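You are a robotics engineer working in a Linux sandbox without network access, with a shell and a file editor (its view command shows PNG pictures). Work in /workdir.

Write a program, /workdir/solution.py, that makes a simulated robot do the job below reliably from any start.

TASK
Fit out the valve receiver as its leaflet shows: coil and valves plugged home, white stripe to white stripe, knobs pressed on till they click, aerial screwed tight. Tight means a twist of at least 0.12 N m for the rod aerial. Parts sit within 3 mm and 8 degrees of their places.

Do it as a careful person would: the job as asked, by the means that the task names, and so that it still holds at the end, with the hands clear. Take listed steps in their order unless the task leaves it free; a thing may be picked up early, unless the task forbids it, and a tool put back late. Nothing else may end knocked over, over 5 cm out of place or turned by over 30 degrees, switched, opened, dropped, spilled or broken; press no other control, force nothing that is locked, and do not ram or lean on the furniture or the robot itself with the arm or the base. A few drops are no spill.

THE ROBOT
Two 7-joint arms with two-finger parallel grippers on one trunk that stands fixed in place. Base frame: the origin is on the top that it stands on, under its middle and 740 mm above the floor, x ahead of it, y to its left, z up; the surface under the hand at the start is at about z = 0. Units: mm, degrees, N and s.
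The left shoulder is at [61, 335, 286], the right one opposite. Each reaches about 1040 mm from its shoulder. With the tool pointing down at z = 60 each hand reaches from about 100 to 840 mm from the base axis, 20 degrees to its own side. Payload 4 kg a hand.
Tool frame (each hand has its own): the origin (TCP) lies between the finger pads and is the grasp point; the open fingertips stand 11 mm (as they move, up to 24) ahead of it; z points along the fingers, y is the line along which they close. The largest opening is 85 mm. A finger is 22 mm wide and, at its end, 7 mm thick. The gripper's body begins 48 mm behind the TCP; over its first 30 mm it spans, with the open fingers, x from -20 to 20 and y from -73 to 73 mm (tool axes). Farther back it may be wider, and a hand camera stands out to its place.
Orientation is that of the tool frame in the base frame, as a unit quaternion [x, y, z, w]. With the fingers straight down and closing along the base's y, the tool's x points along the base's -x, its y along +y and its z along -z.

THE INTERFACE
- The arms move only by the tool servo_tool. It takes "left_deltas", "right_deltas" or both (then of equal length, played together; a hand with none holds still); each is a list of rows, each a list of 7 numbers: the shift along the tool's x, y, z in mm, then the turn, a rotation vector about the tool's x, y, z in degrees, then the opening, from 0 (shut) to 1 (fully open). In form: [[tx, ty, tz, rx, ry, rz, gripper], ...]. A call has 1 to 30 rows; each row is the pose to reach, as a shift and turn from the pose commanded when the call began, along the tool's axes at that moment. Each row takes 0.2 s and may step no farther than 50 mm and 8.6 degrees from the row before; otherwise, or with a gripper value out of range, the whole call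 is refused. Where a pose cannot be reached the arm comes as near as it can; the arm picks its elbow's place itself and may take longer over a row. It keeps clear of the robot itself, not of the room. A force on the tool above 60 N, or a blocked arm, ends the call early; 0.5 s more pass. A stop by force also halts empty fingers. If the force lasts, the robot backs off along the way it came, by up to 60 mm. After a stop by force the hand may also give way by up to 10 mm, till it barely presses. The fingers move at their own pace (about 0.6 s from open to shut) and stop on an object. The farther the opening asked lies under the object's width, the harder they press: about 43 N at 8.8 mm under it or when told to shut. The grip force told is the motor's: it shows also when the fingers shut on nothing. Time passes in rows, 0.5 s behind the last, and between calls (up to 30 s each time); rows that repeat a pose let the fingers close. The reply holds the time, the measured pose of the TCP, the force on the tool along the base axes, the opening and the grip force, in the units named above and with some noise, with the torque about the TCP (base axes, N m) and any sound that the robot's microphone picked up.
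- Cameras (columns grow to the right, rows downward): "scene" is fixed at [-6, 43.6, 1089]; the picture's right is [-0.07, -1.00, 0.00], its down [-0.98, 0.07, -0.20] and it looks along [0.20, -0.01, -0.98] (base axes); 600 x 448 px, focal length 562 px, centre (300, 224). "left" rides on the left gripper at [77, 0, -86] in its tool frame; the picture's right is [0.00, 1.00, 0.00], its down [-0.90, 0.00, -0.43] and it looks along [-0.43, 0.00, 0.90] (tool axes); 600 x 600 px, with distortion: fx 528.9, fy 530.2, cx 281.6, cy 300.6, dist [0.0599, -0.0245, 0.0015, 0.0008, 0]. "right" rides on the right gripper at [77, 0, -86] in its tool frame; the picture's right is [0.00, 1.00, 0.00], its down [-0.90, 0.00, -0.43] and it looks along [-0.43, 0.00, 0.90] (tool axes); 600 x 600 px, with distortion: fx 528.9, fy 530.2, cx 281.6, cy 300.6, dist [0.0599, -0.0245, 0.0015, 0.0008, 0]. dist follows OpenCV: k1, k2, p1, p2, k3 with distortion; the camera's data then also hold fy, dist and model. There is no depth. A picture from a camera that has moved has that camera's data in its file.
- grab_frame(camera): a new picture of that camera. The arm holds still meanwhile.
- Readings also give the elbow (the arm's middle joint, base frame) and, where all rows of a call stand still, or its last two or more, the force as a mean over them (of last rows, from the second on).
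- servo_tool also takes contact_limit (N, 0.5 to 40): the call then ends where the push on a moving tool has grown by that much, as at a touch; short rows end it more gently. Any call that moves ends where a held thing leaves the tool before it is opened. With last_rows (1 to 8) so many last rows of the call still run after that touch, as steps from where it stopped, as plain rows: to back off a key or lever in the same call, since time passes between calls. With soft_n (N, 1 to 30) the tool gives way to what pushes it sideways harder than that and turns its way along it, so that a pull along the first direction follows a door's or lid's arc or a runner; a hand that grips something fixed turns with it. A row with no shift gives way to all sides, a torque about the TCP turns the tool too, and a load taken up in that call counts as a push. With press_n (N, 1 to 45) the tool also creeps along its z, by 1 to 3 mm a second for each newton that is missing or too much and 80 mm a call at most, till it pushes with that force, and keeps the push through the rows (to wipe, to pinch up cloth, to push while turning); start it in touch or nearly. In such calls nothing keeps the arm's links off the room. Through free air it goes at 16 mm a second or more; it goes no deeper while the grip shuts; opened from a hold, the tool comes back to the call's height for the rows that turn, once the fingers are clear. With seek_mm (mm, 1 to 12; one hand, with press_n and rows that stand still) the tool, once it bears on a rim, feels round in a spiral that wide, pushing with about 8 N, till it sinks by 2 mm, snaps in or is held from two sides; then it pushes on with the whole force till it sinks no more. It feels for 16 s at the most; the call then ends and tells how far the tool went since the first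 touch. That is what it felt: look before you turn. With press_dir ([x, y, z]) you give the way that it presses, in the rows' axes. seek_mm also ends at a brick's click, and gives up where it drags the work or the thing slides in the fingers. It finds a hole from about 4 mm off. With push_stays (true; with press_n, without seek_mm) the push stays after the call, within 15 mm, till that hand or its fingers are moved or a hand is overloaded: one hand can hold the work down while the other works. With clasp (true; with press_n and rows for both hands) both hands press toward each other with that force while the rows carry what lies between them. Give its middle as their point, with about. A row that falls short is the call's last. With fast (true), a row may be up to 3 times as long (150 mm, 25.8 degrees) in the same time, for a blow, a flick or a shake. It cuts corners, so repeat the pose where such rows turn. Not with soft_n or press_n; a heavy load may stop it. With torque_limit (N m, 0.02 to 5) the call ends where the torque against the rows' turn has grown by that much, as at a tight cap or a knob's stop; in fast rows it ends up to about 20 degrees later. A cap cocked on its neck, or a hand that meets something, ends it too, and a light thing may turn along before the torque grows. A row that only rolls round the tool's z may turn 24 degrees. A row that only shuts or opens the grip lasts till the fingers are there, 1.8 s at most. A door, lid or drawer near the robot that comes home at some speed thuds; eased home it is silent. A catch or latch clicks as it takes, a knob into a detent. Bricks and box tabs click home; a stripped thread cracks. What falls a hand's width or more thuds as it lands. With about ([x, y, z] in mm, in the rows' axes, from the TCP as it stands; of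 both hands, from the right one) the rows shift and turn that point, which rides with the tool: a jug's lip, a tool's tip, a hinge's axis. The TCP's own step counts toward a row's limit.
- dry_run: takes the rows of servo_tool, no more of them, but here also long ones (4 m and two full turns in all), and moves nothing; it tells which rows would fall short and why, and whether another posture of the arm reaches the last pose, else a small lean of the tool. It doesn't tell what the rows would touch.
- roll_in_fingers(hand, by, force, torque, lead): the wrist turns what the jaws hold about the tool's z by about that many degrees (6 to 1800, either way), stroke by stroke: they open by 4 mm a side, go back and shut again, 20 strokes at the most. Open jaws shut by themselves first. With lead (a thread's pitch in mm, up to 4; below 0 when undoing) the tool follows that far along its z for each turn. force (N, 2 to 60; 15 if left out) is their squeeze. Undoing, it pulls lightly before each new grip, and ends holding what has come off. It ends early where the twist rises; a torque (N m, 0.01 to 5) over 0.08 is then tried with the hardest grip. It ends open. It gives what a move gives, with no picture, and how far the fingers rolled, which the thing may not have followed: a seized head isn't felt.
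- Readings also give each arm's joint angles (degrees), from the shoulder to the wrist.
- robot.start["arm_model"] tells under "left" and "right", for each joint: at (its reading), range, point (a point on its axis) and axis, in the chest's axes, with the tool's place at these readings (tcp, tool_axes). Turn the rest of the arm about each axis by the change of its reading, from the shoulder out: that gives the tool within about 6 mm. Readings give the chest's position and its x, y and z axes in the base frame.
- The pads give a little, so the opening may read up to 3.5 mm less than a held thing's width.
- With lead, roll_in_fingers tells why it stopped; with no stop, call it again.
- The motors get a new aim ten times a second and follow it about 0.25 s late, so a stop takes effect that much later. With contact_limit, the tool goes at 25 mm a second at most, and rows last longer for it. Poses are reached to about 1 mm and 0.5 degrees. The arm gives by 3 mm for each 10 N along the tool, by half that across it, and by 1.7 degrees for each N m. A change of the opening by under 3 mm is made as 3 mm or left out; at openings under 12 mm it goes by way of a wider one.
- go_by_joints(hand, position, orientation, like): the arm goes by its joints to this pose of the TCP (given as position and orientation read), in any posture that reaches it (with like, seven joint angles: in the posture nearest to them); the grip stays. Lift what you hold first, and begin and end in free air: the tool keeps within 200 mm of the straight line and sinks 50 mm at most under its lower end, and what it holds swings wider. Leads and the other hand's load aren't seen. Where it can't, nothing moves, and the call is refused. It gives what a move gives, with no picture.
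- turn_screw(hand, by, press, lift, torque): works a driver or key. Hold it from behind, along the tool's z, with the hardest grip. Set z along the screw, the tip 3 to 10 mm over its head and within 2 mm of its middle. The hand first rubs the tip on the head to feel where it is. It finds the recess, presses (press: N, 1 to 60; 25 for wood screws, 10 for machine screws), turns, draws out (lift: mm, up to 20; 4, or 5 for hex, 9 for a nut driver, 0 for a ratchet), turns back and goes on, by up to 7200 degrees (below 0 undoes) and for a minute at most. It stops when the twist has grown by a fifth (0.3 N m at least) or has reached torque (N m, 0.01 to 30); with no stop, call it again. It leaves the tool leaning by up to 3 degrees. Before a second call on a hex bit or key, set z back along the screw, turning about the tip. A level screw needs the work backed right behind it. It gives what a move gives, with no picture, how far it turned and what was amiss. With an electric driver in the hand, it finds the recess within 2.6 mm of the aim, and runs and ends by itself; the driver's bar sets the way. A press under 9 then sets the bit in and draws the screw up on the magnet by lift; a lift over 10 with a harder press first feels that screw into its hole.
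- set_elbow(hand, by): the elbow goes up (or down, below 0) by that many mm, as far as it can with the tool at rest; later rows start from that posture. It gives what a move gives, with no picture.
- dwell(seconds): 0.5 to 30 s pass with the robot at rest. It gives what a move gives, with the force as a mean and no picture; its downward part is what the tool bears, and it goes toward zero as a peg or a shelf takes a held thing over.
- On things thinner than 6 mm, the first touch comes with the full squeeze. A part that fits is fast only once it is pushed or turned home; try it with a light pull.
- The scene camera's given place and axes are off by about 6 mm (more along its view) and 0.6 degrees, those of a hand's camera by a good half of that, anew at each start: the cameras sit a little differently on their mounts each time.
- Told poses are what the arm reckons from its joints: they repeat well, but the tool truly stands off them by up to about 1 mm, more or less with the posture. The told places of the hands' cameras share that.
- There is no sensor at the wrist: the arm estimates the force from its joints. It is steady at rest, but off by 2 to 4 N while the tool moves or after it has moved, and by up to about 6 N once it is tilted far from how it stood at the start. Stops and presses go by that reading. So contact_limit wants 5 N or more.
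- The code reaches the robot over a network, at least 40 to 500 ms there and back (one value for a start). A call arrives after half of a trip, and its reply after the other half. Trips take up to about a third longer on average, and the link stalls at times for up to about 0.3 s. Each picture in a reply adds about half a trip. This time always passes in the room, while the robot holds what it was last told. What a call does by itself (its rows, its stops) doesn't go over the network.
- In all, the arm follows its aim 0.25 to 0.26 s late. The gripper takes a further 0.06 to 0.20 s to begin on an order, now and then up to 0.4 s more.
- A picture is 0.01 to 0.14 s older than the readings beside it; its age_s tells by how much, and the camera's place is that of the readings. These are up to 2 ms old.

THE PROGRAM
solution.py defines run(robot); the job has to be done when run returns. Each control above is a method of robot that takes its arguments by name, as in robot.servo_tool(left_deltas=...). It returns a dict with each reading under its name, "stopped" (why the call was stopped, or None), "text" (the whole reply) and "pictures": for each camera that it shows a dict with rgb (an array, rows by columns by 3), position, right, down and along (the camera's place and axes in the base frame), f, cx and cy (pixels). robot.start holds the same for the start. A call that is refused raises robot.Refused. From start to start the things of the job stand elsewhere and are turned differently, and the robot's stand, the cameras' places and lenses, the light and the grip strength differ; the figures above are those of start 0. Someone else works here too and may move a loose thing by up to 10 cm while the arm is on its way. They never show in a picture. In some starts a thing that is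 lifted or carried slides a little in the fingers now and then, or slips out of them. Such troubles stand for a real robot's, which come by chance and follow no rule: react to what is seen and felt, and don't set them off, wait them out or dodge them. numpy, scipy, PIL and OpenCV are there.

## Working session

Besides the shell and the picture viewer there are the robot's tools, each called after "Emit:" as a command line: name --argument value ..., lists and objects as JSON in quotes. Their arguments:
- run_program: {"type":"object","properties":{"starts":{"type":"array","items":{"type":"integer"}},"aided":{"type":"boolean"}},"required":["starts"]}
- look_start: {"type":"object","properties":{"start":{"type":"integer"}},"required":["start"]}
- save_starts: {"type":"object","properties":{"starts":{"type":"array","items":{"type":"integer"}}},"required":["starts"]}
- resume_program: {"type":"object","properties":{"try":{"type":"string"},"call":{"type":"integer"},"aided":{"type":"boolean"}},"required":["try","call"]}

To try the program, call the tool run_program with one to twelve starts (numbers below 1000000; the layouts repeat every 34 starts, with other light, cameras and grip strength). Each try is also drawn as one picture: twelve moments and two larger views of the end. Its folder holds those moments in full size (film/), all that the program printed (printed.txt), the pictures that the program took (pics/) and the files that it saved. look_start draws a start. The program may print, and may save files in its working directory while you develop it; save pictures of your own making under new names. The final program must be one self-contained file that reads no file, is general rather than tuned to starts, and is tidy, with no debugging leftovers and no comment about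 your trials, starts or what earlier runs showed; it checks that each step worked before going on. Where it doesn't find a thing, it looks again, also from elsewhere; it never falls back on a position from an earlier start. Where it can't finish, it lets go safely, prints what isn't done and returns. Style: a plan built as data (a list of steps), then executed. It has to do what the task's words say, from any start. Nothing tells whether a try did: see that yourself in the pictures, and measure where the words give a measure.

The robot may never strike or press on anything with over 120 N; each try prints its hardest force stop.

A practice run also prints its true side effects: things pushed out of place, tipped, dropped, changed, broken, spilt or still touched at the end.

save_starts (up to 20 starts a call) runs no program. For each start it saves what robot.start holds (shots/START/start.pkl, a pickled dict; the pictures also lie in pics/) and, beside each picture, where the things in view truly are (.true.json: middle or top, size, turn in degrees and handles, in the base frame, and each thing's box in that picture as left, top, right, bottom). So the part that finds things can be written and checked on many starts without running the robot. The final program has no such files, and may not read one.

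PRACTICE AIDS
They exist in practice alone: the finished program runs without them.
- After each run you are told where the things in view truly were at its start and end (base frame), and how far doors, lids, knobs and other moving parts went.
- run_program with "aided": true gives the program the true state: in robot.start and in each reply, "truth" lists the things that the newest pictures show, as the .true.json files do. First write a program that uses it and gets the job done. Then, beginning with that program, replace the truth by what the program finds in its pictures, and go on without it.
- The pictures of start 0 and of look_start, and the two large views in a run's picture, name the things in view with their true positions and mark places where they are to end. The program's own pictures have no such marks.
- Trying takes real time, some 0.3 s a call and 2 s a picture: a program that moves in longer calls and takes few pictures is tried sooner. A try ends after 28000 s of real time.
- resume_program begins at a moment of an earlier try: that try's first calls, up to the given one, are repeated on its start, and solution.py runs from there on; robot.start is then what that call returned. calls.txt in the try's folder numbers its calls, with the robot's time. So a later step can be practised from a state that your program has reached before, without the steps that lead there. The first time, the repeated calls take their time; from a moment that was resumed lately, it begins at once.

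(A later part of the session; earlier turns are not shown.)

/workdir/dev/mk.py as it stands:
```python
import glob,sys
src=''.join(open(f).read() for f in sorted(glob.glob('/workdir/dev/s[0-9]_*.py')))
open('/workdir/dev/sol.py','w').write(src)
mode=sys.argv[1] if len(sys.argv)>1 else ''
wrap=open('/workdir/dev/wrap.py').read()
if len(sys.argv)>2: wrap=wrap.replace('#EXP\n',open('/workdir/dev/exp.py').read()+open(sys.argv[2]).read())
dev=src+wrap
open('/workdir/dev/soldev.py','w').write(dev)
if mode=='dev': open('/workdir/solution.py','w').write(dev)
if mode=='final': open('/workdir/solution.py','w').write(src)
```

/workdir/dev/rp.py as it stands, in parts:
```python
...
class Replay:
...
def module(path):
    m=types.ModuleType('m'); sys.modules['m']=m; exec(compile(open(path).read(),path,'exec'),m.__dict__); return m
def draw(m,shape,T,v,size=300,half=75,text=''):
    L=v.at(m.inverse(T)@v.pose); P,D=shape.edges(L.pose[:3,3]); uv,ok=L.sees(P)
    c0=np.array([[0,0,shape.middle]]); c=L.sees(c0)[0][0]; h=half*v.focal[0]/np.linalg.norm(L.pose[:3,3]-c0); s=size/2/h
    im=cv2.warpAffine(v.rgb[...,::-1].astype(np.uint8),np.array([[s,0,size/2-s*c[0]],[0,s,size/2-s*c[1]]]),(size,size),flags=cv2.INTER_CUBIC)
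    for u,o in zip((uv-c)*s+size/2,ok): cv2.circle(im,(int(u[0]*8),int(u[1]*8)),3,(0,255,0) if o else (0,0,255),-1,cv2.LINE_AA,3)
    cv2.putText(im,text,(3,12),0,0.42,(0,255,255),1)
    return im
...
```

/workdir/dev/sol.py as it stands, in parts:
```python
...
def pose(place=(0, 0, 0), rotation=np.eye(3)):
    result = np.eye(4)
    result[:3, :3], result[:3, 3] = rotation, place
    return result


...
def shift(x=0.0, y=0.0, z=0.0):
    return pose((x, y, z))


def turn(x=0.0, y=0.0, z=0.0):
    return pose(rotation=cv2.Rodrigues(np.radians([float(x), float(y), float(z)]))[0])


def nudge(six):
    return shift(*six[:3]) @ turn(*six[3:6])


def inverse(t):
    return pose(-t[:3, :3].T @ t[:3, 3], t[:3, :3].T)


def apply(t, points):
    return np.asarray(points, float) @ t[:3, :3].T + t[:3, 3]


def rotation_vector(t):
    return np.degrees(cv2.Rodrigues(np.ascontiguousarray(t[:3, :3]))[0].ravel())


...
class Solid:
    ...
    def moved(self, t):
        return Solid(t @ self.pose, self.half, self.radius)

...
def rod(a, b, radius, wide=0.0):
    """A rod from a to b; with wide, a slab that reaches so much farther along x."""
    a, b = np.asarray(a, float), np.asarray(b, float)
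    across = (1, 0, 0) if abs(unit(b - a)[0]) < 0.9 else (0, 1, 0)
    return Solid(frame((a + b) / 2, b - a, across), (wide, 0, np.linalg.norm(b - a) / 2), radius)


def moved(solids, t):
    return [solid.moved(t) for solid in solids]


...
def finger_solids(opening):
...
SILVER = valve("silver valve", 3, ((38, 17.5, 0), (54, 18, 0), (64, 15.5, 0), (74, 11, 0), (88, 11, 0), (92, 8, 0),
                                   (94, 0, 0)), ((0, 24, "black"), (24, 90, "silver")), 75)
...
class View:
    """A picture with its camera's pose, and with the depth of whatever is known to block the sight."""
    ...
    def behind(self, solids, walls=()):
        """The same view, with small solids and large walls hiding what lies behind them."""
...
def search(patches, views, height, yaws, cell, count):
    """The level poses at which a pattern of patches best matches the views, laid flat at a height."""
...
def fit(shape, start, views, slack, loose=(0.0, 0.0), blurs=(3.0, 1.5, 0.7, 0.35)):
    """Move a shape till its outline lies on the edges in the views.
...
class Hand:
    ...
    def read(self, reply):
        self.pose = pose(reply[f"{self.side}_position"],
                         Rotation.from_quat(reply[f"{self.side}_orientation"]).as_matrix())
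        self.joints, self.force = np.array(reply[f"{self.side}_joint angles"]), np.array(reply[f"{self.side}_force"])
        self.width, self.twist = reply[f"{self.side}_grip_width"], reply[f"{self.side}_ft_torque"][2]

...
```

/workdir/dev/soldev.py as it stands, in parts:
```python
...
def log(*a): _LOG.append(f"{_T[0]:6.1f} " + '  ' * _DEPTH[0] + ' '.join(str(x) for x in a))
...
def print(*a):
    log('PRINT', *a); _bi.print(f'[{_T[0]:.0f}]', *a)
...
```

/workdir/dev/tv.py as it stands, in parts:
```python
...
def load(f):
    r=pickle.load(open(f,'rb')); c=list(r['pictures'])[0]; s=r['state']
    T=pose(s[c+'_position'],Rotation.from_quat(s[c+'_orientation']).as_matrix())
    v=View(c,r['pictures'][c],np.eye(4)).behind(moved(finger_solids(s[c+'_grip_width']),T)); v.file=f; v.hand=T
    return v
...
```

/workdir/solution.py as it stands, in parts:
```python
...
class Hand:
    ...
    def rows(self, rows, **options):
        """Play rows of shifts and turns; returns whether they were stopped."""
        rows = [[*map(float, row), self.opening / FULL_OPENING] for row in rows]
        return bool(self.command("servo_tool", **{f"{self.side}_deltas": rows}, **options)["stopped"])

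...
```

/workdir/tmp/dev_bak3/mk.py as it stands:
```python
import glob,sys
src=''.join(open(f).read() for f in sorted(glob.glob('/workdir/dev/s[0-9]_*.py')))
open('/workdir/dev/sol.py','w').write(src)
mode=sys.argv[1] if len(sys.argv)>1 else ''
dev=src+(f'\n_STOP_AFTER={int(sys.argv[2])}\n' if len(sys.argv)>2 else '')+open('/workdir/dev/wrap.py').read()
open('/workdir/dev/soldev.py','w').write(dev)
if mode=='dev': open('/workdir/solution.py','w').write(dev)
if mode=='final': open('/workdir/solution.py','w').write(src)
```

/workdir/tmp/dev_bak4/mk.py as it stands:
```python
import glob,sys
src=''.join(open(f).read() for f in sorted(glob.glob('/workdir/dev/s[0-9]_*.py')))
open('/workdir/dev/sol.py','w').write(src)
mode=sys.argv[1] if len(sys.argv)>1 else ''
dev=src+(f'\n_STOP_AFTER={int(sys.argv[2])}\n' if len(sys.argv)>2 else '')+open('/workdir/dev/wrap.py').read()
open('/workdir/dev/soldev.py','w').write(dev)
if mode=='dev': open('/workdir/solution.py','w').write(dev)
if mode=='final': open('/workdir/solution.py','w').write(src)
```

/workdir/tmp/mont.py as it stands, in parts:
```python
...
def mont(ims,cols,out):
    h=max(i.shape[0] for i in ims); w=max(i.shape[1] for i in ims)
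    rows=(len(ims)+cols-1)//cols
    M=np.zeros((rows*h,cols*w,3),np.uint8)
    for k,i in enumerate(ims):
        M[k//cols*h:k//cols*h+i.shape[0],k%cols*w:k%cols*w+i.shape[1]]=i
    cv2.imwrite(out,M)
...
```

```bash
cd /workdir && tmp/L 027 10 338 362 170 | grep -v "servo\|pic\|dry"; tmp/L 027 10 239 286 170 | grep -v "servo\|pic\|dry\|go_by";  tmp/L 027 10 362 490 170 | grep -v "pic\|dry\|go_by" | cut -c1-120
```

```text
 338.3 > look_twice right
 345.1 #132 go_by r [171.3 -142.1 280.3] J [53 -10 -5 121 -1 70 -104] F [1.3 -0.6 -0.5] w 42.5 0.0 tz 0.08 
 346.7 #134 go_by r [229. -86.2 280.6] J [52 1 -3 111 0 68 -101] F [1.3 -1.1 -0.9] w 42.5 0.1 tz 0.0 
 346.7 confirm_cabinet 0.74 [294.9 -108.2 89.1 0. 0.1 133.7]
 346.7 confirm red valve True 0.50 [193.2 200.7 23.8] [35 -93 6]
 346.7 confirm silver valve True 0.47 [228.3 -85.9 94.7] [1 0 100]
 346.7 confirm silver valve True 0.48 [228.2 -85.9 95.2] [1 0 100]
 346.7 choose_grasp silver valve right cost 7 w 22/42 at [229.4 -86. 194.] lean 1 on part [0. -0. 98.8]
 350.3 confirm_cabinet 0.72 [295. -108.2 89.1 0. 0.1 133.7]
 350.3 confirm red valve True 0.53 [193.3 200.6 23.8] [35 -93 6]
 350.3 confirm silver valve True 0.49 [228.3 -85.9 94.7] [1 0 100]
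 350.3 confirm silver valve True 0.49 [228.4 -85.9 94.7] [1 0 100]
 350.3 choose_grasp silver valve right cost 6 w 22/42 at [229.4 -85.7 193.5] lean 1 on part [0. -0. 98.8]
 361.2 > line_up right
 361.2 > inspect right
 239.8 > push_home silver valve
 239.8 > line_up right
 239.8 > inspect right
 270.2 stripe 270.0
 270.2 inspect right [0.6 0. 97.8] [1.1 -0.2 -100.]
 283.9 check_slip right [2.1 50.1 57.]
 283.9 confirm_cabinet 0.87 [294.9 -108.2 88.8 0.1 0.1 133.8]
 285.5 check_slip right [0.5 50. 57.]
 285.5 confirm_cabinet 0.85 [294.9 -108.4 88.9 0.2 0.1 133.7]
 387.9 stripe 270.5
 387.9 inspect right [0.4 0.2 98.3] [-0.1 -0.2 -100.]
 407.6 check_slip right [0.6 51.7 56.7]
 407.6 confirm_cabinet 0.86 [295.2 -108.3 89.3 0.2 0.1 133.7]
 409.1 #159 servo r [228.9 -86.4 228.2] J [47 4 -9 118 1 58 -102] F [0.6 -0.4 -2.] w 23.2 36.6 tz -0.08 
 409.1 check_slip right [0.5 58.3 56.7]
 409.1 confirm_cabinet 0.83 [295.1 -108.1 89.4 0. 0.2 133.7]
 410.5 #161 servo r [227.7 -85.8 211.7] J [47 6 -9 120 1 54 -103] F [0.6 -0.3 0.3] w 23.2 36.8 tz 0.0 
 413.5 #162 servo r [227.9 -85.3 194.9] J [47 8 -9 122 2 51 -104] F [1.8 0.8 -2.1] w 23.2 36.9 tz -0.06 {'cl': 6.0} STOP
 414.9 #163 servo r [227.8 -85.2 193.4] J [47 8 -9 122 2 50 -104] F [1. -0.4 -0.9] w 23.2 37.0 tz 0.01 {'cl': 6.0} STOP
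 414.9 standing_proud right [0.5 -0. 5.6 -0.1 0.1 0.1]
 416.3 #164 servo r [227.9 -85.3 192.3] J [47 8 -9 122 2 51 -103] F [-1. -0.6 6.] w 23.2 36.6 tz 0.01 
 417.6 #165 servo r [226.9 -85.9 190.9] J [47 8 -9 122 1 50 -103] F [-2.7 -0.9 8.5] w 23.2 36.9 tz -0.01 
 418.9 #166 servo r [226.7 -85.8 190.3] J [47 8 -9 122 2 51 -103] F [-2.5 -2.4 10.8] w 23.2 37.5 tz -0.02 
 419.9 #167 servo r [227.1 -85.9 190.2] J [47 9 -9 122 2 51 -103] F [-2.7 -2.4 13.5] w 23.2 37.3 tz -0.03 
 421.2 #168 servo r [227.9 -85.9 191.1] J [47 8 -9 122 2 50 -104] F [-0.7 -1.8 4.4] w 23.2 36.6 tz -0.09 
 421.2 standing_proud right [-0. 1.3 3.3 0.5 0.1 0.1]
 421.2 standing_proud right [-0. 1.3 3.3 0.5 0.1 0.1]
 421.2 standing_proud right [-0. 1.3 3.3 0.5 0.1 0.1]
 422.7 #169 servo r [227.1 -86. 189.8] J [47 9 -9 122 2 50 -103] F [-2.6 -2.6 10.2] w 23.2 36.6 tz -0.13 
 424.2 #170 servo r [227.4 -85.6 189.6] J [47 8 -9 122 2 50 -104] F [-1.8 -2.6 19.3] w 23.2 36.8 tz -0.11 
 425.6 #171 servo r [227.7 -84.9 189.2] J [47 8 -9 122 2 50 -104] F [-2.2 -4.5 29.] w 23.6 36.7 tz -0.07 
 427.1 #172 servo r [228.1 -84.6 189.] J [47 8 -10 122 2 49 -104] F [-2. -5.6 35.6] w 23.6 36.8 tz -0.07 
 428.4 #173 servo r [228.1 -84.5 188.9] J [47 8 -10 122 2 49 -104] F [-1.7 -4.8 37.2] w 23.6 36.8 tz -0.08 
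 429.5 #174 servo r [228.1 -84.6 188.9] J [47 8 -10 123 2 49 -104] F [-1.7 -4.1 39.2] w 23.6 36.5 tz -0.06 
 431.4 #175 servo r [228.7 -84.2 189.6] J [47 8 -10 122 2 49 -104] F [1.6 0.1 2.3] w 23.6 36.8 tz -0.05 
 431.4 check_hold right [-1.1 3.1 99.7] [-0.8 -3.3 -99.9]
 431.4 standing_proud right [2.1 0.9 0.5 1.4 0.5 0.2]
 433.2 #177 servo r [228.3 -85.5 188.5] J [47 8 -9 122 2 50 -103] F [1.1 -0.6 1.2] w 36.0 0.1 tz -0.06 
 434.7 #178 servo r [228.6 -85.7 218.2] J [46 6 -9 119 1 56 -102] F [1.2 0.3 -0.3] w 36.0 0.1 tz -0.06 
 434.7 > press_down right silver valve
 435.8 #179 servo r [227.9 -86.1 243.3] J [46 3 -10 116 0 61 -102] F [1.7 1.2 -1.] w 36.0 0.1 tz -0.2 
 437.1 #180 servo r [227.9 -86.1 243.3] J [46 3 -10 116 0 61 -102] F [1.7 1.1 -1.1] w 0.0 29.8 tz -0.21 
 444.3 #182 servo r [228.3 -85.8 226.9] J [41 5 -15 118 2 58 2] F [1. -1. -0.8] w 0.0 29.5 tz -0.01 
 447.4 #183 servo r [229. -85.4 210.1] J [41 6 -15 120 2 54 1] F [0.5 -0.7 1.7] w 0.0 26.9 tz -0.04 {'cl': 6.0} STOP
 448.9 #184 servo r [229.4 -85. 210.6] J [41 6 -15 120 2 54 1] F [2.2 -0.5 2.1] w 0.0 26.5 tz -0.12 {'cl': 6.0} STOP
 450.3 #185 servo r [229.1 -84.9 209.6] J [41 7 -15 120 2 54 1] F [0.6 -2.1 8.6] w 0.0 27.3 tz -0.08 
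 451.8 #186 servo r [230. -84.1 209.7] J [41 6 -15 120 3 54 0] F [0.7 -2.8 17.3] w 0.0 26.5 tz -0.08 
 453.3 #187 servo r [230.2 -83.3 209.4] J [41 6 -16 120 3 53 0] F [0.6 -3. 26.7] w 0.0 26.7 tz -0.08 
 454.8 #188 servo r [231.3 -82.4 209.] J [41 6 -16 120 3 53 0] F [-0.2 -3.1 35.6] w 0.0 26.8 tz -0.09 
 456.2 #189 servo r [232.1 -81.7 208.8] J [41 7 -16 120 3 53 0] F [-1.5 -2.9 42.8] w 0.0 27.0 tz -0.15 
 457.5 #190 servo r [232.3 -80.9 208.8] J [42 6 -16 120 3 52 0] F [0.5 -3. 48.7] w 0.0 27.1 tz -0.16 
 458.6 #191 servo r [232.4 -80.1 208.6] J [42 7 -16 120 3 52 0] F [-1. -1.9 51.5] w 0.0 27.0 tz -0.18 
 460.6 #192 servo r [229. -84.9 209.2] J [41 7 -16 120 2 54 1] F [-0.9 -1. 8.6] w 0.0 26.6 tz -0.05 
 462.1 #193 servo r [228.5 -86. 236.5] J [40 4 -16 117 1 60 2] F [1. 1.7 -2.1] w 0.0 29.5 tz -0.15 
 462.1 TROUBLE the silver valve does not go home
 462.1 PRINT Trouble: the silver valve does not go home.
 462.1 > recover 
 463.2 #194 servo r [228.7 -85.1 242.5] J [40 4 -16 116 1 61 2] F [0.8 -1.5 -2.5] w 0.0 28.7 tz -0.07 
 463.2 > push_home silver valve
 463.2 > close_in silver valve
 463.2 choose_grasp silver valve right cost 6 w 22/42 at [228.6 -85.9 191.2] lean 0 on part [-0. 0. 98.8]
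 465.3 #195 servo r [228.6 -85.2 242.3] J [40 4 -16 116 1 61 2] F [0.8 -1.6 -2.4] w 42.5 0.2 tz -0.09 
 465.3 > look_twice right
 473.7 confirm_cabinet 0.74 [295.1 -108.1 89.5 -0. 0.3 133.7]
 473.7 confirm red valve True 0.50 [194. 200.7 23.8] [36 -93 6]
 473.7 confirm silver valve True 0.47 [228.6 -86. 95.3] [1 -1 100]
 473.7 confirm silver valve True 0.47 [228.5 -86. 95.7] [1 -1 100]
 473.7 choose_grasp silver valve right cost 7 w 22/42 at [229.7 -86.9 194.5] lean 1 on part [0. 0. 98.8]
 476.2 #203 servo r [230.7 -87.7 284.5] J [52 0 -2 111 -1 69 -100] F [-0.1 0.4 -2.4] w 42.5 0.1 tz -0.06 
 477.3 #204 servo r [230.6 -87.4 254.1] J [51 2 -2 115 -1 63 -100] F [0.7 -1. 0.9] w 42.5 0.0 tz 0.07 
 477.3 confirm_cabinet 0.70 [295.1 -108. 89.5 -0. 0.2 133.7]
 477.3 confirm red valve True 0.53 [194. 200.8 23.8] [36 -93 6]
 477.3 confirm silver valve True 0.48 [228.6 -85.8 95.6] [1 -1 100]
 477.3 confirm silver valve True 0.48 [228.5 -85.9 95.7] [1 -1 100]
 477.3 choose_grasp silver valve right cost 6 w 22/42 at [229.7 -86.8 194.5] lean 1 on part [-0. 0. 98.8]
 479.9 #206 servo r [230.6 -87.4 254.3] J [51 2 -2 115 -1 63 -100] F [0.7 -0.9 0.8] w 42.5 0.1 tz 0.08 
 483.2 #207 servo r [229.7 -87. 193.8] J [51 7 -3 122 -1 50 -100] F [0.5 0.4 -0.9] w 42.5 0.2 tz 0.14 {'cl': 8}
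 484.5 #208 servo r [229.7 -87. 194.] J [51 7 -3 122 -1 50 -100] F [0.3 0.4 -0.7] w 23.2 36.8 tz 0.13 
 486.1 #209 servo r [229.9 -86.1 219.6] J [51 5 -3 119 -1 56 -100] F [0.5 0.7 -2.4] w 23.2 37.1 tz -0.14 
 487.8 #210 servo r [229.4 -87. 330.4] J [50 -2 -4 104 -1 78 -100] F [-1.2 -1.4 -0.5] w 23.2 36.8 tz 0.01 
 487.8 > line_up right
 487.8 > inspect right
```

```bash
cd /workdir && ls runs/027_start10 | head -20; sed -n 92,112p runs/027_start10/calls.txt | cut -c1-200; python - <<'E'
import pickle
r=pickle.load(open('runs/027_start10/rec.pkl','rb'))
for i in range(93,110):
    n,k,q=r['calls'][i]
    if n=='servo_tool': print(i+1,[round(x,2) for x in k['right_deltas'][-1]], q['right_ft_torque'], q['right_orientation'])
E
```

```text
calls.txt
film
film.png
log.txt
pics
printed.txt
rec.pkl
solution.py
92 285.5 s servo_tool
93 285.7 s grab_frame
94 286.9 s servo_tool
95 289.8 s servo_tool
96 291.3 s servo_tool
97 292.8 s servo_tool
98 294.1 s servo_tool
99 295.4 s servo_tool
100 296.4 s servo_tool
101 297.7 s servo_tool
102 299.2 s servo_tool
103 300.7 s servo_tool
104 302.1 s servo_tool
105 303.6 s servo_tool
106 304.7 s servo_tool
107 305.8 s servo_tool
108 307.6 s servo_tool
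109 307.9 s grab_frame
110 310.0 s servo_tool
111 311.5 s servo_tool
112 312.6 s servo_tool
94 [-0.39, 0.17, 15.93, 0.04, 0.02, 0.02, 0.0] [0.01, 0.32, 0.06] [0.749, 0.663, 0.002, -0.006]
95 [-0.27, 0.05, 24.0, 0.0, 0.0, 0.0, 0.0] [0.06, 0.09, 0.04] [0.749, 0.663, 0.002, -0.006]
96 [-0.08, 0.02, 6.84, 0.0, 0.0, 0.0, 0.0] [0.0, 0.08, 0.04] [0.749, 0.663, 0.003, -0.006]
97 [-0.05, 0.01, 4.0, 0.0, 0.0, 0.0, 0.0] [-0.23, 0.13, 0.04] [0.749, 0.663, -0.001, -0.006]
98 [-0.03, 0.01, 2.97, 0.0, 0.0, 0.0, 0.0] [-0.04, 0.4, 0.1] [0.748, 0.663, -0.001, -0.009]
99 [-0.02, 0.0, 1.62, 0.0, 0.0, 0.0, 0.0] [-0.07, 0.37, 0.13] [0.748, 0.663, -0.001, -0.009]
100 [-0.01, 0.0, 0.87, 0.0, 0.0, 0.0, 0.0] [-0.09, 0.35, 0.11] [0.748, 0.663, -0.001, -0.009]
101 [0.06, -0.01, -4.86, 0.0, 0.0, 0.0, 0.0] [-0.05, 0.07, 0.12] [0.749, 0.663, 0.001, -0.008]
102 [-0.05, 0.01, 4.0, 0.0, 0.0, 0.0, 0.0] [-0.18, 0.31, 0.03] [0.748, 0.663, 0.0, -0.009]
103 [-0.05, 0.01, 4.0, 0.0, 0.0, 0.0, 0.0] [-0.22, 0.27, 0.02] [0.748, 0.663, 0.001, -0.009]
104 [-0.19, -0.59, 4.0, 0.0, 0.0, 0.0, 0.0] [-0.14, 0.2, 0.02] [0.748, 0.663, 0.004, -0.01]
105 [-0.33, -0.69, 2.91, 0.0, 0.0, 0.0, 0.0] [-0.17, 0.11, 0.04] [0.748, 0.663, 0.007, -0.009]
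106 [-0.45, -0.52, 0.84, 0.0, 0.0, 0.0, 0.0] [-0.13, 0.1, 0.03] [0.748, 0.663, 0.009, -0.009]
107 [-0.28, -0.48, 0.96, 0.0, 0.0, 0.0, 0.0] [-0.17, 0.0, 0.05] [0.748, 0.663, 0.01, -0.007]
108 [1.34, 2.26, -16.51, 0.0, 0.0, 0.0, 0.0] [-0.23, 0.09, 0.02] [0.749, 0.663, 0.004, -0.008]
110 [0.0, 0.0, 0.0, 0.0, 0.0, 0.0, 0.42] [-0.22, 0.04, 0.0] [0.749, 0.663, 0.005, -0.006]
```

```bash
cd /workdir && cat > tmp/mini.py <<'E'
import numpy as np
def run(robot):
    def S(rows, **k):
        r = robot.servo_tool(right_deltas=[list(map(float, x)) + [0.0] for x in rows], **k)
        print(np.round(rows[-1],1), r['right_position'], 'F', r['right_force'], 'T', r['right_ft_torque'], np.round(r['right_orientation'],3), r['text'].partition('heard:')[2][:10], r['stopped'])
        return r
    def T():
        r = robot.grab_frame(camera='right')
        for t in r.get('truth', []):
            if 'silver' in str(t.get('name', t)).lower(): print(t)
    T()
    for k in range(3): S([[0, 0, 2.5, 0, 0, 0]] * 2)
    T()
    for a in (2, -4, 2):
        r = S([[0, 0, 0, 0, 0, a]] * 2); T()
        if 'snap' in r['text']: return
    for ax in ((1.5,0),(-3,0),(1.5,0),(0,1.5),(0,-3),(0,1.5)):
        r = S([[ax[0], ax[1], 0, 0, 0, 0]] * 2)
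        if 'snap' in r['text']: break
    T()
E
cp tmp/mini.py solution.py
```

```text
(no output)
```

Emit:
resume_program --try "027_start10" --call 101 --aided true

```text
start 10: the program ran to its end; ended at 312 s after 18 calls; force stops 0; side effects: vr valve silver is still touched; picture: runs/028_start10/film.png
truly, at the start (base frame, mm): receiver cabinet middle [296.0, -108.0, 49.0], turned 134.0 degrees; green coil middle [407.0, -288.0, 25.0], turned -23.0 degrees; red valve middle [205.0, 168.0, 24.0], turned 21.0 degrees; gold valve middle [420.0, -472.0, 24.0], turned 25.0 degrees; silver valve middle [472.0, 166.0, 26.0], turned -127.0 degrees; clear valve middle [404.0, 192.0, 28.0], turned 143.0 degrees; small cream knob middle [339.0, 239.0, 19.0], turned 126.0 degrees; large orange knob middle [296.0, -507.0, 19.0], turned -98.0 degrees; rod aerial middle [281.0, -381.0, 88.0], turned 90.0 degrees; valve receiver leaflet middle [639.0, -216.0, 133.0], turned -90.0 degrees; beige work board middle [361.0, -136.0, 17.0], turned -90.0 degrees
truly, at the end (base frame, mm): receiver cabinet middle [294.0, -108.0, 49.0], turned 134.0 degrees; green coil middle [407.0, -288.0, 25.0], turned -23.0 degrees; red valve middle [206.0, 168.0, 24.0], turned 21.0 degrees; gold valve middle [420.0, -472.0, 24.0], turned 25.0 degrees; silver valve middle [227.0, -86.0, 132.0], turned 133.0 degrees; clear valve middle [404.0, 192.0, 28.0], turned 143.0 degrees; small cream knob middle [339.0, 239.0, 19.0], turned 126.0 degrees; rod aerial middle [281.0, -381.0, 88.0], turned 90.0 degrees; beige work board middle [361.0, -136.0, 17.0], turned -90.0 degrees; valve receiver leaflet middle [639.0, -216.0, 133.0], turned -90.0 degrees
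{'name': 'silver valve', 'centre': [227.0, -86.0, 133.0], 'size': [36.0, 36.0, 106.0], 'yaw': 134.0, 'tilt': 1, 'foot_top_z': [79.0, 186.0]}
[0.  0.  2.5 0.  0.  0. ] [227.5, -87.4, 189.7] F [-3.2, -1.1, 8.3] T [0.02, 0.25, 0.08] [ 0.748  0.663 -0.001 -0.009]  None
[0.  0.  2.5 0.  0.  0. ] [227.4, -87.3, 189.6] F [-3.7, -2.0, 14.1] T [-0.02, 0.27, 0.08] [ 0.748  0.663 -0.001 -0.009]  None
[0.  0.  2.5 0.  0.  0. ] [227.7, -86.5, 189.8] F [-3.9, -1.9, 20.9] T [0.0, 0.31, 0.07] [ 0.748  0.663  0.001 -0.009]  None
{'name': 'silver valve', 'centre': [227.0, -86.0, 132.0], 'size': [36.0, 36.0, 106.0], 'yaw': 134.0, 'tilt': 2, 'foot_top_z': [78.0, 186.0]}
[0 0 0 0 0 2] [228.0, -86.1, 189.6] F [-3.1, -2.0, 21.2] T [-0.01, 0.16, 0.4] [ 0.755  0.655  0.005 -0.008]  None
{'name': 'silver valve', 'centre': [227.0, -86.0, 132.0], 'size': [36.0, 36.0, 106.0], 'yaw': 133.0, 'tilt': 3, 'foot_top_z': [78.0, 186.0]}
[ 0  0  0  0  0 -4] [229.0, -86.4, 189.3] F [-2.4, 0.2, 19.0] T [-0.06, 0.05, -0.2] [ 0.74   0.672  0.002 -0.009]  None
{'name': 'silver valve', 'centre': [227.0, -86.0, 132.0], 'size': [36.0, 36.0, 106.0], 'yaw': 134.0, 'tilt': 3, 'foot_top_z': [78.0, 186.0]}
[0 0 0 0 0 2] [228.8, -86.4, 189.3] F [-2.8, -0.6, 20.8] T [-0.07, 0.18, 0.49] [ 0.744  0.669  0.003 -0.009]  None
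{'name': 'silver valve', 'centre': [227.0, -86.0, 132.0], 'size': [36.0, 36.0, 106.0], 'yaw': 133.0, 'tilt': 3, 'foot_top_z': [78.0, 186.0]}
[1.5 0.  0.  0.  0.  0. ] [228.8, -85.9, 189.3] F [-1.9, -2.4, 21.3] T [-0.19, 0.16, 0.46] [ 0.744  0.668  0.002 -0.006]  None
[-3  0  0  0  0  0] [228.8, -86.4, 189.3] F [-2.3, 2.0, 19.8] T [-0.1, 0.21, 0.38] [ 0.745  0.667  0.004 -0.01 ]  None
[1.5 0.  0.  0.  0.  0. ] [228.7, -86.4, 189.3] F [-1.4, 0.3, 20.0] T [-0.13, 0.15, 0.39] [ 0.745  0.667  0.004 -0.008]  None
[0.  1.5 0.  0.  0.  0. ] [229.4, -86.3, 189.3] F [-4.9, 1.1, 20.7] T [-0.11, 0.24, 0.45] [ 0.744  0.669  0.002 -0.011]  None
[ 0 -3  0  0  0  0] [228.4, -86.1, 189.4] F [0.5, -0.8, 20.2] T [-0.05, 0.16, 0.4] [ 0.745  0.667  0.005 -0.006]  None
[0.  1.5 0.  0.  0.  0. ] [228.9, -86.2, 189.3] F [-1.2, 0.1, 20.2] T [0.03, 0.33, 0.38] [ 0.745  0.667  0.004 -0.008]  None
{'name': 'silver valve', 'centre': [227.0, -86.0, 132.0], 'size': [36.0, 36.0, 106.0], 'yaw': 133.0, 'tilt': 3, 'foot_top_z': [78.0, 186.0]}
```

```bash
cd /workdir && python dev/mk.py dev && ls runs/028_start10/pics | head -30; cat dev/rp.py | head -60; cat tmp/t29.py
```

```text
130_right.json
130_right.png
135_right.json
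135_right.png
137_right.json
137_right.png
139_right.json
139_right.png
141_right.json
141_right.png
148_right.json
148_right.png
"""offline replay: exec(open) the run's own solution.py (or current dev source) against its recorded replies"""
import sys,pickle,glob,cv2,numpy as np,types,os
sys.path.insert(0,'/workdir/dev'); sys.path.insert(0,'/workdir/tmp')
from mont import mont
class Refused(Exception): pass
class End(BaseException): pass
class Replay:
    Refused=Refused
    def __init__(s,d,upto=None):
        s.d=d; r=pickle.load(open(d+'/rec.pkl','rb')); s.start=r['start']; s.calls=r['calls']; s.n=0; s.upto=upto or len(s.calls)
        s.files=sorted((f for f in glob.glob(d+'/pics/*.png') if not os.path.basename(f).startswith('000_')),key=lambda f:int(os.path.basename(f).split('_')[0])); s.k=0
    def __getattr__(s,name):
        def call(**k):
            if s.n>=s.upto: raise End
            n,a,r=s.calls[s.n]; s.n+=1
            if n!=name: print('DIVERGED at',s.n,n,name); raise End
            if isinstance(r,str): raise Refused(r)
            r=dict(r); r['pictures']={c:dict(p) for c,p in r['pictures'].items()}
            for c,p in r['pictures'].items():
                p['rgb']=cv2.imread(s.files[s.k])[...,::-1]; s.k+=1
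            return r
        return call
def module(path):
    m=types.ModuleType('m'); sys.modules['m']=m; exec(compile(open(path).read(),path,'exec'),m.__dict__); return m
def draw(m,shape,T,v,size=300,half=75,text=''):
    L=v.at(m.inverse(T)@v.pose); P,D=shape.edges(L.pose[:3,3]); uv,ok=L.sees(P)
    c0=np.array([[0,0,shape.middle]]); c=L.sees(c0)[0][0]; h=half*v.focal[0]/np.linalg.norm(L.pose[:3,3]-c0); s=size/2/h
    im=cv2.warpAffine(v.rgb[...,::-1].astype(np.uint8),np.array([[s,0,size/2-s*c[0]],[0,s,size/2-s*c[1]]]),(size,size),flags=cv2.INTER_CUBIC)
    for u,o in zip((uv-c)*s+size/2,ok): cv2.circle(im,(int(u[0]*8),int(u[1]*8)),3,(0,255,0) if o else (0,0,255),-1,cv2.LINE_AA,3)
    cv2.putText(im,text,(3,12),0,0.42,(0,255,255),1)
    return im
def fits(d,upto=None,keep=lambda n,shape,fn:True):
    """replays and returns the module and all fits as (call number, caller, shape, start, result, views)"""
    m=module(d+'/solution.py'); R=Replay(d,upto); out=[]; f0=m._fit0
    def f(shape,start,views,*a,**k):
        r=f0(shape,start,views,*a,**k); fr=sys._getframe(2); names=[]
        while fr and len(names)<4: names.append(fr.f_code.co_name); fr=fr.f_back
        fn='<'.join(names)
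        if keep(R.n,shape,fn): out.append((R.n,fn,shape,start,r,views))
        return r
    m._fit0=f; m._bi=types.SimpleNamespace(print=lambda *a:None)
    try: m.run(R,save=False)
    except End: pass
    return m,out
if __name__=='__main__':
    d=sys.argv[1]; ns=[int(x) for x in sys.argv[2].split(',')]; name=sys.argv[3]; half=float(sys.argv[4]) if len(sys.argv)>4 else 70
    m,F=fits(d,max(ns),lambda n,s,fn:n in ns and name in getattr(s,'name','cab') and '_sc' not in fn)
    ims=[]
    for n in ns:
        c=[f for f in F if f[0]==n]
        if c:
            f=c[-1] if 'check_hold' not in c[-1][1] else max(c,key=lambda f:f[4].support)
            ims+=[draw(m,f[2],f[4].pose,v,400,half,f'#{n} {f[1][:24]} {f[4].support:.2f}') for v in f[4].views[-4:]]
    mont(ims,min(4,len(ims)),'/workdir/tmp/a.png')
import sys; sys.path.insert(0,'dev')
from rp import *
d=sys.argv[1]; ns=[int(x) for x in sys.argv[2].split(',')]; half=float(sys.argv[3]); size=int(sys.argv[4]); cols=int(sys.argv[5])
m,F=fits(d,max(ns),lambda n,s,fn:n in ns and hasattr(s,'name') and '_sc' not in fn and 'judge' not in fn)
ims=[]
for n in ns:
    c=[f for f in F if f[0]==n]
    if not c: continue
    f=c[-1] if 'check_hold' not in c[-1][1] and 'genexpr' not in c[-1][1] else max(c,key=lambda f:f[4].support)
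    print(n,[(round(x[4].support,2),*np.round(x[4].pose[:3,3],1).tolist()) for x in c])
    ims+=[draw(m,f[2],f[4].pose,v,size,half,f'#{n} {f[1][:18]} {f[4].support:.2f}') for v in f[4].views[-4:]]
mont(ims,cols,'/workdir/tmp/a.png')
```

```bash
cd /workdir && cat > tmp/t40.py <<'E'
import sys,json; sys.path.insert(0,'dev')
from rp import *
m=module('dev/sol.py'); np.set_printoptions(suppress=True,precision=1,linewidth=200)
r=pickle.load(open('runs/027_start10/rec.pkl','rb')); mount=r['mounts'][1]
cab=m.shift(294.9,-108.4,88.9)@m.turn(0.2,0.1,133.7)
ims=[]
for f in sorted(glob.glob('runs/028_start10/pics/*.png')):
    j=json.load(open(f[:-3]+'json'));
    if not ims: print(j.keys())
    j['rgb']=cv2.imread(f)[...,::-1]
    v=m.View('right',j,mount)
    tool=v.pose@m.inverse(mount)@m.inverse(m.CAMERA)
    v=v.behind(m.moved(m.finger_solids(23),tool)+m.moved(m.SILVER.solids,cab@m.shift(*m.SILVER.seat)))
    for slack in ((3,3,2,2,2,1),):
        F=m.fit(m.CABINET,cab,[v],slack,(0,0),(3,1.5,0.7,0.35))
        d=m.inverse(cab)@F.pose
        print(f[-13:],round(F.support,2),d[:3,3],m.rotation_vector(d),'seat',(F.pose@m.shift(*m.SILVER.seat))[:3,3],'top',m.apply(F.pose@m.shift(*m.SILVER.seat),(0,0,102)),'tool',tool[:3,3])
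    ims.append(draw(m,m.CABINET,F.pose,v,600,130,f[-13:]))
mont(ims[:2],2,'tmp/a.png')
E
python tmp/t40.py
```

```text
dict_keys(['position', 'right', 'down', 'along', 'f', 'cx', 'cy', 'fy', 'dist', 'model', 'age_s'])
130_right.png 0.84 [0.7 2.5 0.1] [-1.7  0.6 -0. ] seat [226.  -87.6  87.6] top [223.3 -89.  189.6] tool [228.3 -87.9 191.8]
135_right.png 0.84 [1.  3.5 0.2] [-2.4  0.8 -0. ] seat [225.1 -88.   87.1] top [221.3 -89.8 189. ] tool [228.1 -87.5 191.1]
137_right.png 0.84 [1.1 3.3 0.3] [-2.4  0.9 -0. ] seat [225.1 -87.8  87.1] top [221.3 -89.6 189. ] tool [228.4 -86.9 190.9]
139_right.png 0.83 [1.  3.6 0.1] [-2.3  0.8 -0. ] seat [225.  -88.1  87. ] top [221.3 -89.9 188.9] tool [229.4 -87.3 190.7]
141_right.png 0.83 [1.  3.4 0.2] [-2.4  0.8 -0. ] seat [225.1 -88.   87. ] top [221.3 -89.8 188.9] tool [229.2 -87.2 190.7]
148_right.png 0.84 [0.9 3.4 0.2] [-2.4  0.9 -0. ] seat [225.1 -88.   87. ] top [221.3 -89.8 188.9] tool [229.2 -87.  190.8]
```

```bash
cd /workdir && cat > tmp/t41.py <<'E'
import sys,json,re; sys.path.insert(0,'dev')
from rp import *
m=module('dev/sol.py'); np.set_printoptions(suppress=True,precision=1,linewidth=200)
def views(d):
    R=Replay(d); out={}; k=0
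    for i,(n,a,r) in enumerate(R.calls):
        if isinstance(r,str): continue
        for c,p in r['pictures'].items(): out[i+1]=(c,p,R.files[k],r); k+=1
    return out
for d in sys.argv[1:]:
    V=views(d); mounts=dict(zip(('left','right'),pickle.load(open(d+'/rec.pkl','rb'))['mounts']))
    L=open(d+'/log.txt').read().split('\n'); inl=False; s=d[5:]+' '
    for l in L:
        if '> line_up' in l: inl=True
        if 'standing_proud' in l or 'pick_up' in l: inl=False
        g=re.search(r'#(\d+) pic',l)
        if g: n=int(g[1])
        g=re.search(r'confirm_cabinet \S+ \[(.*)\]',l)
        if g and inl:
            six=[float(x) for x in g[1].split()]; cab=m.nudge(six)
            c,p,f,r=V[n]; p=dict(p); p['rgb']=cv2.imread(f)[...,::-1]
            v=m.View(c,p,mounts[c]); tool=v.pose@m.inverse(mounts[c])@m.inverse(m.CAMERA)
            v=v.behind(m.moved(m.finger_solids(30)+[m.rod((0,0,0),(0,0,60),18)],tool))
            F=m.fit(m.CABINET,cab,[v],(3,3,2,2,2,1),(0,0),(3,1.5,0.7,0.35)); e=m.inverse(cab)@F.pose
            s+=f'{np.hypot(*m.rotation_vector(e)[:2]):.1f}/{np.linalg.norm(e[:2,3]):.1f}/{e[2,3]:.1f}({np.degrees(np.arccos(min(1,cab[2,2]))):.0f}) '
    print(s)
E
python tmp/t41.py runs/025_start{0,1,3,6,7,9,10,13,17,29}
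```

```text
025_start0 
025_start1 
025_start3 
025_start6 
025_start7 
025_start9 
025_start10 
025_start13 
025_start17 
025_start29 
```

```bash
cd /workdir && sed -i "s/if 'standing_proud' in l or 'pick_up' in l: inl=False/if 'standing_proud' in l or '> pick_up' in l: inl=False/" tmp/t41.py; grep -n "confirm_cab\|line_up" runs/025_start1/log.txt | head
```

```text
83: 155.3   > line_up left
100: 189.5     confirm_cabinet  0.87 [293.1  42.2  89.8  -0.1   0.2  88. ]
104: 191.2     confirm_cabinet  0.85 [293.1  42.2  89.7  -0.2   0.2  88. ]
138: 229.1       confirm_cabinet  0.81 [293.   42.3  89.7  -0.1   0.   88. ]
145: 233.9       confirm_cabinet  0.81 [293.   42.3  89.7  -0.1   0.   88. ]
168: 266.9   > line_up left
185: 301.3     confirm_cabinet  0.85 [292.9  42.3  90.   -0.1   0.1  88. ]
189: 302.9     confirm_cabinet  0.82 [293.1  42.2  89.8  -0.    0.1  88. ]
254: 382.6   > line_up left
271: 416.6     confirm_cabinet  0.87 [293.1  42.2  89.7   0.   -0.1  88. ]
```

```bash
cd /workdir && sed -i "s/confirm_cabinet \\\\S+ /confirm_cabinet +\\\\S+ /" tmp/t41.py; python tmp/t41.py runs/025_start{0,1,3,6,7,9,10,13,17,29}
```

```text
025_start0 0.4/0.0/-0.2(1) 0.2/0.2/-0.3(1) 0.1/0.0/0.0(1) 0.2/0.2/-0.3(1) 0.1/0.1/-0.0(1) 0.1/0.2/-0.0(1) 
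025_start1 0.1/0.0/0.0(0) 0.6/0.3/-0.2(0) 0.0/0.0/0.0(0) 0.1/0.3/-0.2(0) 0.0/0.1/-0.0(0) 0.0/0.2/-0.2(0) 0.2/0.1/0.1(0) 0.1/0.2/-0.1(0) 0.0/0.1/0.0(0) 0.1/0.2/-0.1(0) 0.1/0.1/0.0(0) 0.3/0.2/0.0(0) 0.0/0.0/0.0(0) 0.1/0.2/-0.0(0) 0.3/0.1/0.3(0) 0.2/0.3/-0.1(0) 
025_start3 0.1/0.1/0.1(1) 0.2/0.1/-0.1(1) 0.2/0.1/-0.1(1) 0.0/0.1/-0.1(1) 0.1/0.0/-0.1(1) 0.3/0.3/0.3(2) 0.3/0.1/0.0(2) 0.0/0.1/0.1(2) 0.1/0.0/0.0(2) 0.1/0.2/0.1(2) 0.6/0.2/-0.4(1) 0.2/0.2/-0.0(1) 0.2/0.1/0.0(1) 0.3/0.3/-0.3(1) 0.1/0.1/-0.1(1) 0.2/0.3/0.1(1) 
025_start6 0.2/0.1/-0.0(0) 0.3/0.3/0.3(0) 0.1/0.1/-0.1(0) 0.1/0.1/0.1(0) 0.0/0.0/-0.0(0) 0.2/0.3/0.2(1) 0.1/0.1/0.0(0) 0.0/0.3/-0.2(0) 0.4/0.0/-0.4(0) 0.1/0.1/-0.3(0) 0.2/0.1/-0.5(0) 0.3/0.2/-0.3(0) 0.3/0.1/0.2(0) 0.5/0.3/-0.1(0) 0.6/0.3/0.3(0) 0.3/0.3/0.2(0) 
025_start7 0.1/0.1/0.1(0) 0.7/0.2/0.3(0) 0.0/0.1/0.0(0) 0.1/0.0/-0.1(0) 0.0/0.0/-0.0(0) 0.1/0.2/0.2(0) 0.3/0.1/0.1(0) 0.1/0.1/0.0(0) 0.0/0.0/0.1(0) 0.1/0.2/-0.2(0) 0.1/0.1/-0.2(0) 0.1/0.1/-0.0(0) 0.1/0.0/0.1(0) 0.1/0.2/-0.0(0) 0.3/0.1/-0.3(0) 0.3/0.0/-0.5(0) 
025_start9 0.1/0.0/0.0(0) 0.3/0.3/-0.1(0) 0.0/0.0/-0.0(0) 0.2/0.2/0.1(0) 0.1/0.0/0.1(0) 0.1/0.2/-0.0(0) 0.1/0.0/0.0(0) 0.0/0.1/-0.1(0) 0.1/0.1/0.1(0) 0.1/0.1/0.1(0) 0.1/0.1/-0.0(0) 0.2/0.2/0.1(0) 0.0/0.1/0.1(0) 0.2/0.1/0.1(0) 0.5/0.1/0.1(0) 0.2/0.3/-0.1(0) 
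025_start10 0.1/0.1/-0.0(0) 0.1/0.1/0.2(0) 0.1/0.0/0.0(0) 0.2/0.2/-0.3(0) 0.2/0.0/-0.1(0) 0.1/0.0/0.1(0) 0.3/0.1/0.1(0) 0.1/0.2/-0.0(0) 0.1/0.1/0.3(0) 0.1/0.1/-0.2(0) 
025_start13 0.1/0.0/0.0(0) 0.5/0.1/0.3(0) 0.0/0.1/-0.0(0) 0.1/0.2/-0.1(0) 0.0/0.0/-0.0(0) 0.1/0.0/-0.1(0) 0.0/0.2/-0.0(0) 0.1/0.0/-0.1(0) 0.0/0.0/0.0(0) 0.2/0.1/0.1(0) 0.1/0.1/0.0(0) 0.1/0.1/0.0(0) 0.0/0.1/-0.1(0) 0.3/0.1/-0.3(0) 0.1/0.1/0.0(0) 0.5/0.1/-0.1(0) 0.2/0.3/-0.3(0) 0.2/0.1/-0.1(0) 0.5/0.3/0.5(0) 0.3/0.4/0.7(0) 0.4/0.2/0.5(0) 
025_start17 0.1/0.1/0.1(0) 0.1/0.2/-0.2(0) 0.1/0.0/0.2(0) 0.2/0.3/-0.4(0) 0.0/0.1/0.0(0) 0.2/0.3/0.0(0) 0.1/0.1/-0.1(0) 0.1/0.0/0.0(1) 0.1/0.0/-0.2(1) 0.1/0.3/-0.0(1) 0.5/0.1/-0.3(0) 0.2/0.3/-0.3(0) 0.2/0.1/0.1(0) 0.2/0.0/0.1(0) 0.0/0.1/0.1(0) 0.1/0.4/0.4(0) 0.4/0.0/0.8(1) 0.4/0.2/0.6(0) 
025_start29 0.2/0.0/0.5(0) 0.1/0.2/-0.2(0) 0.3/0.0/-0.2(0) 0.2/0.1/-0.3(0) 0.0/0.1/0.1(0) 0.1/0.1/0.0(0) 0.4/0.1/-0.6(0) 0.1/0.4/-0.1(0) 
```

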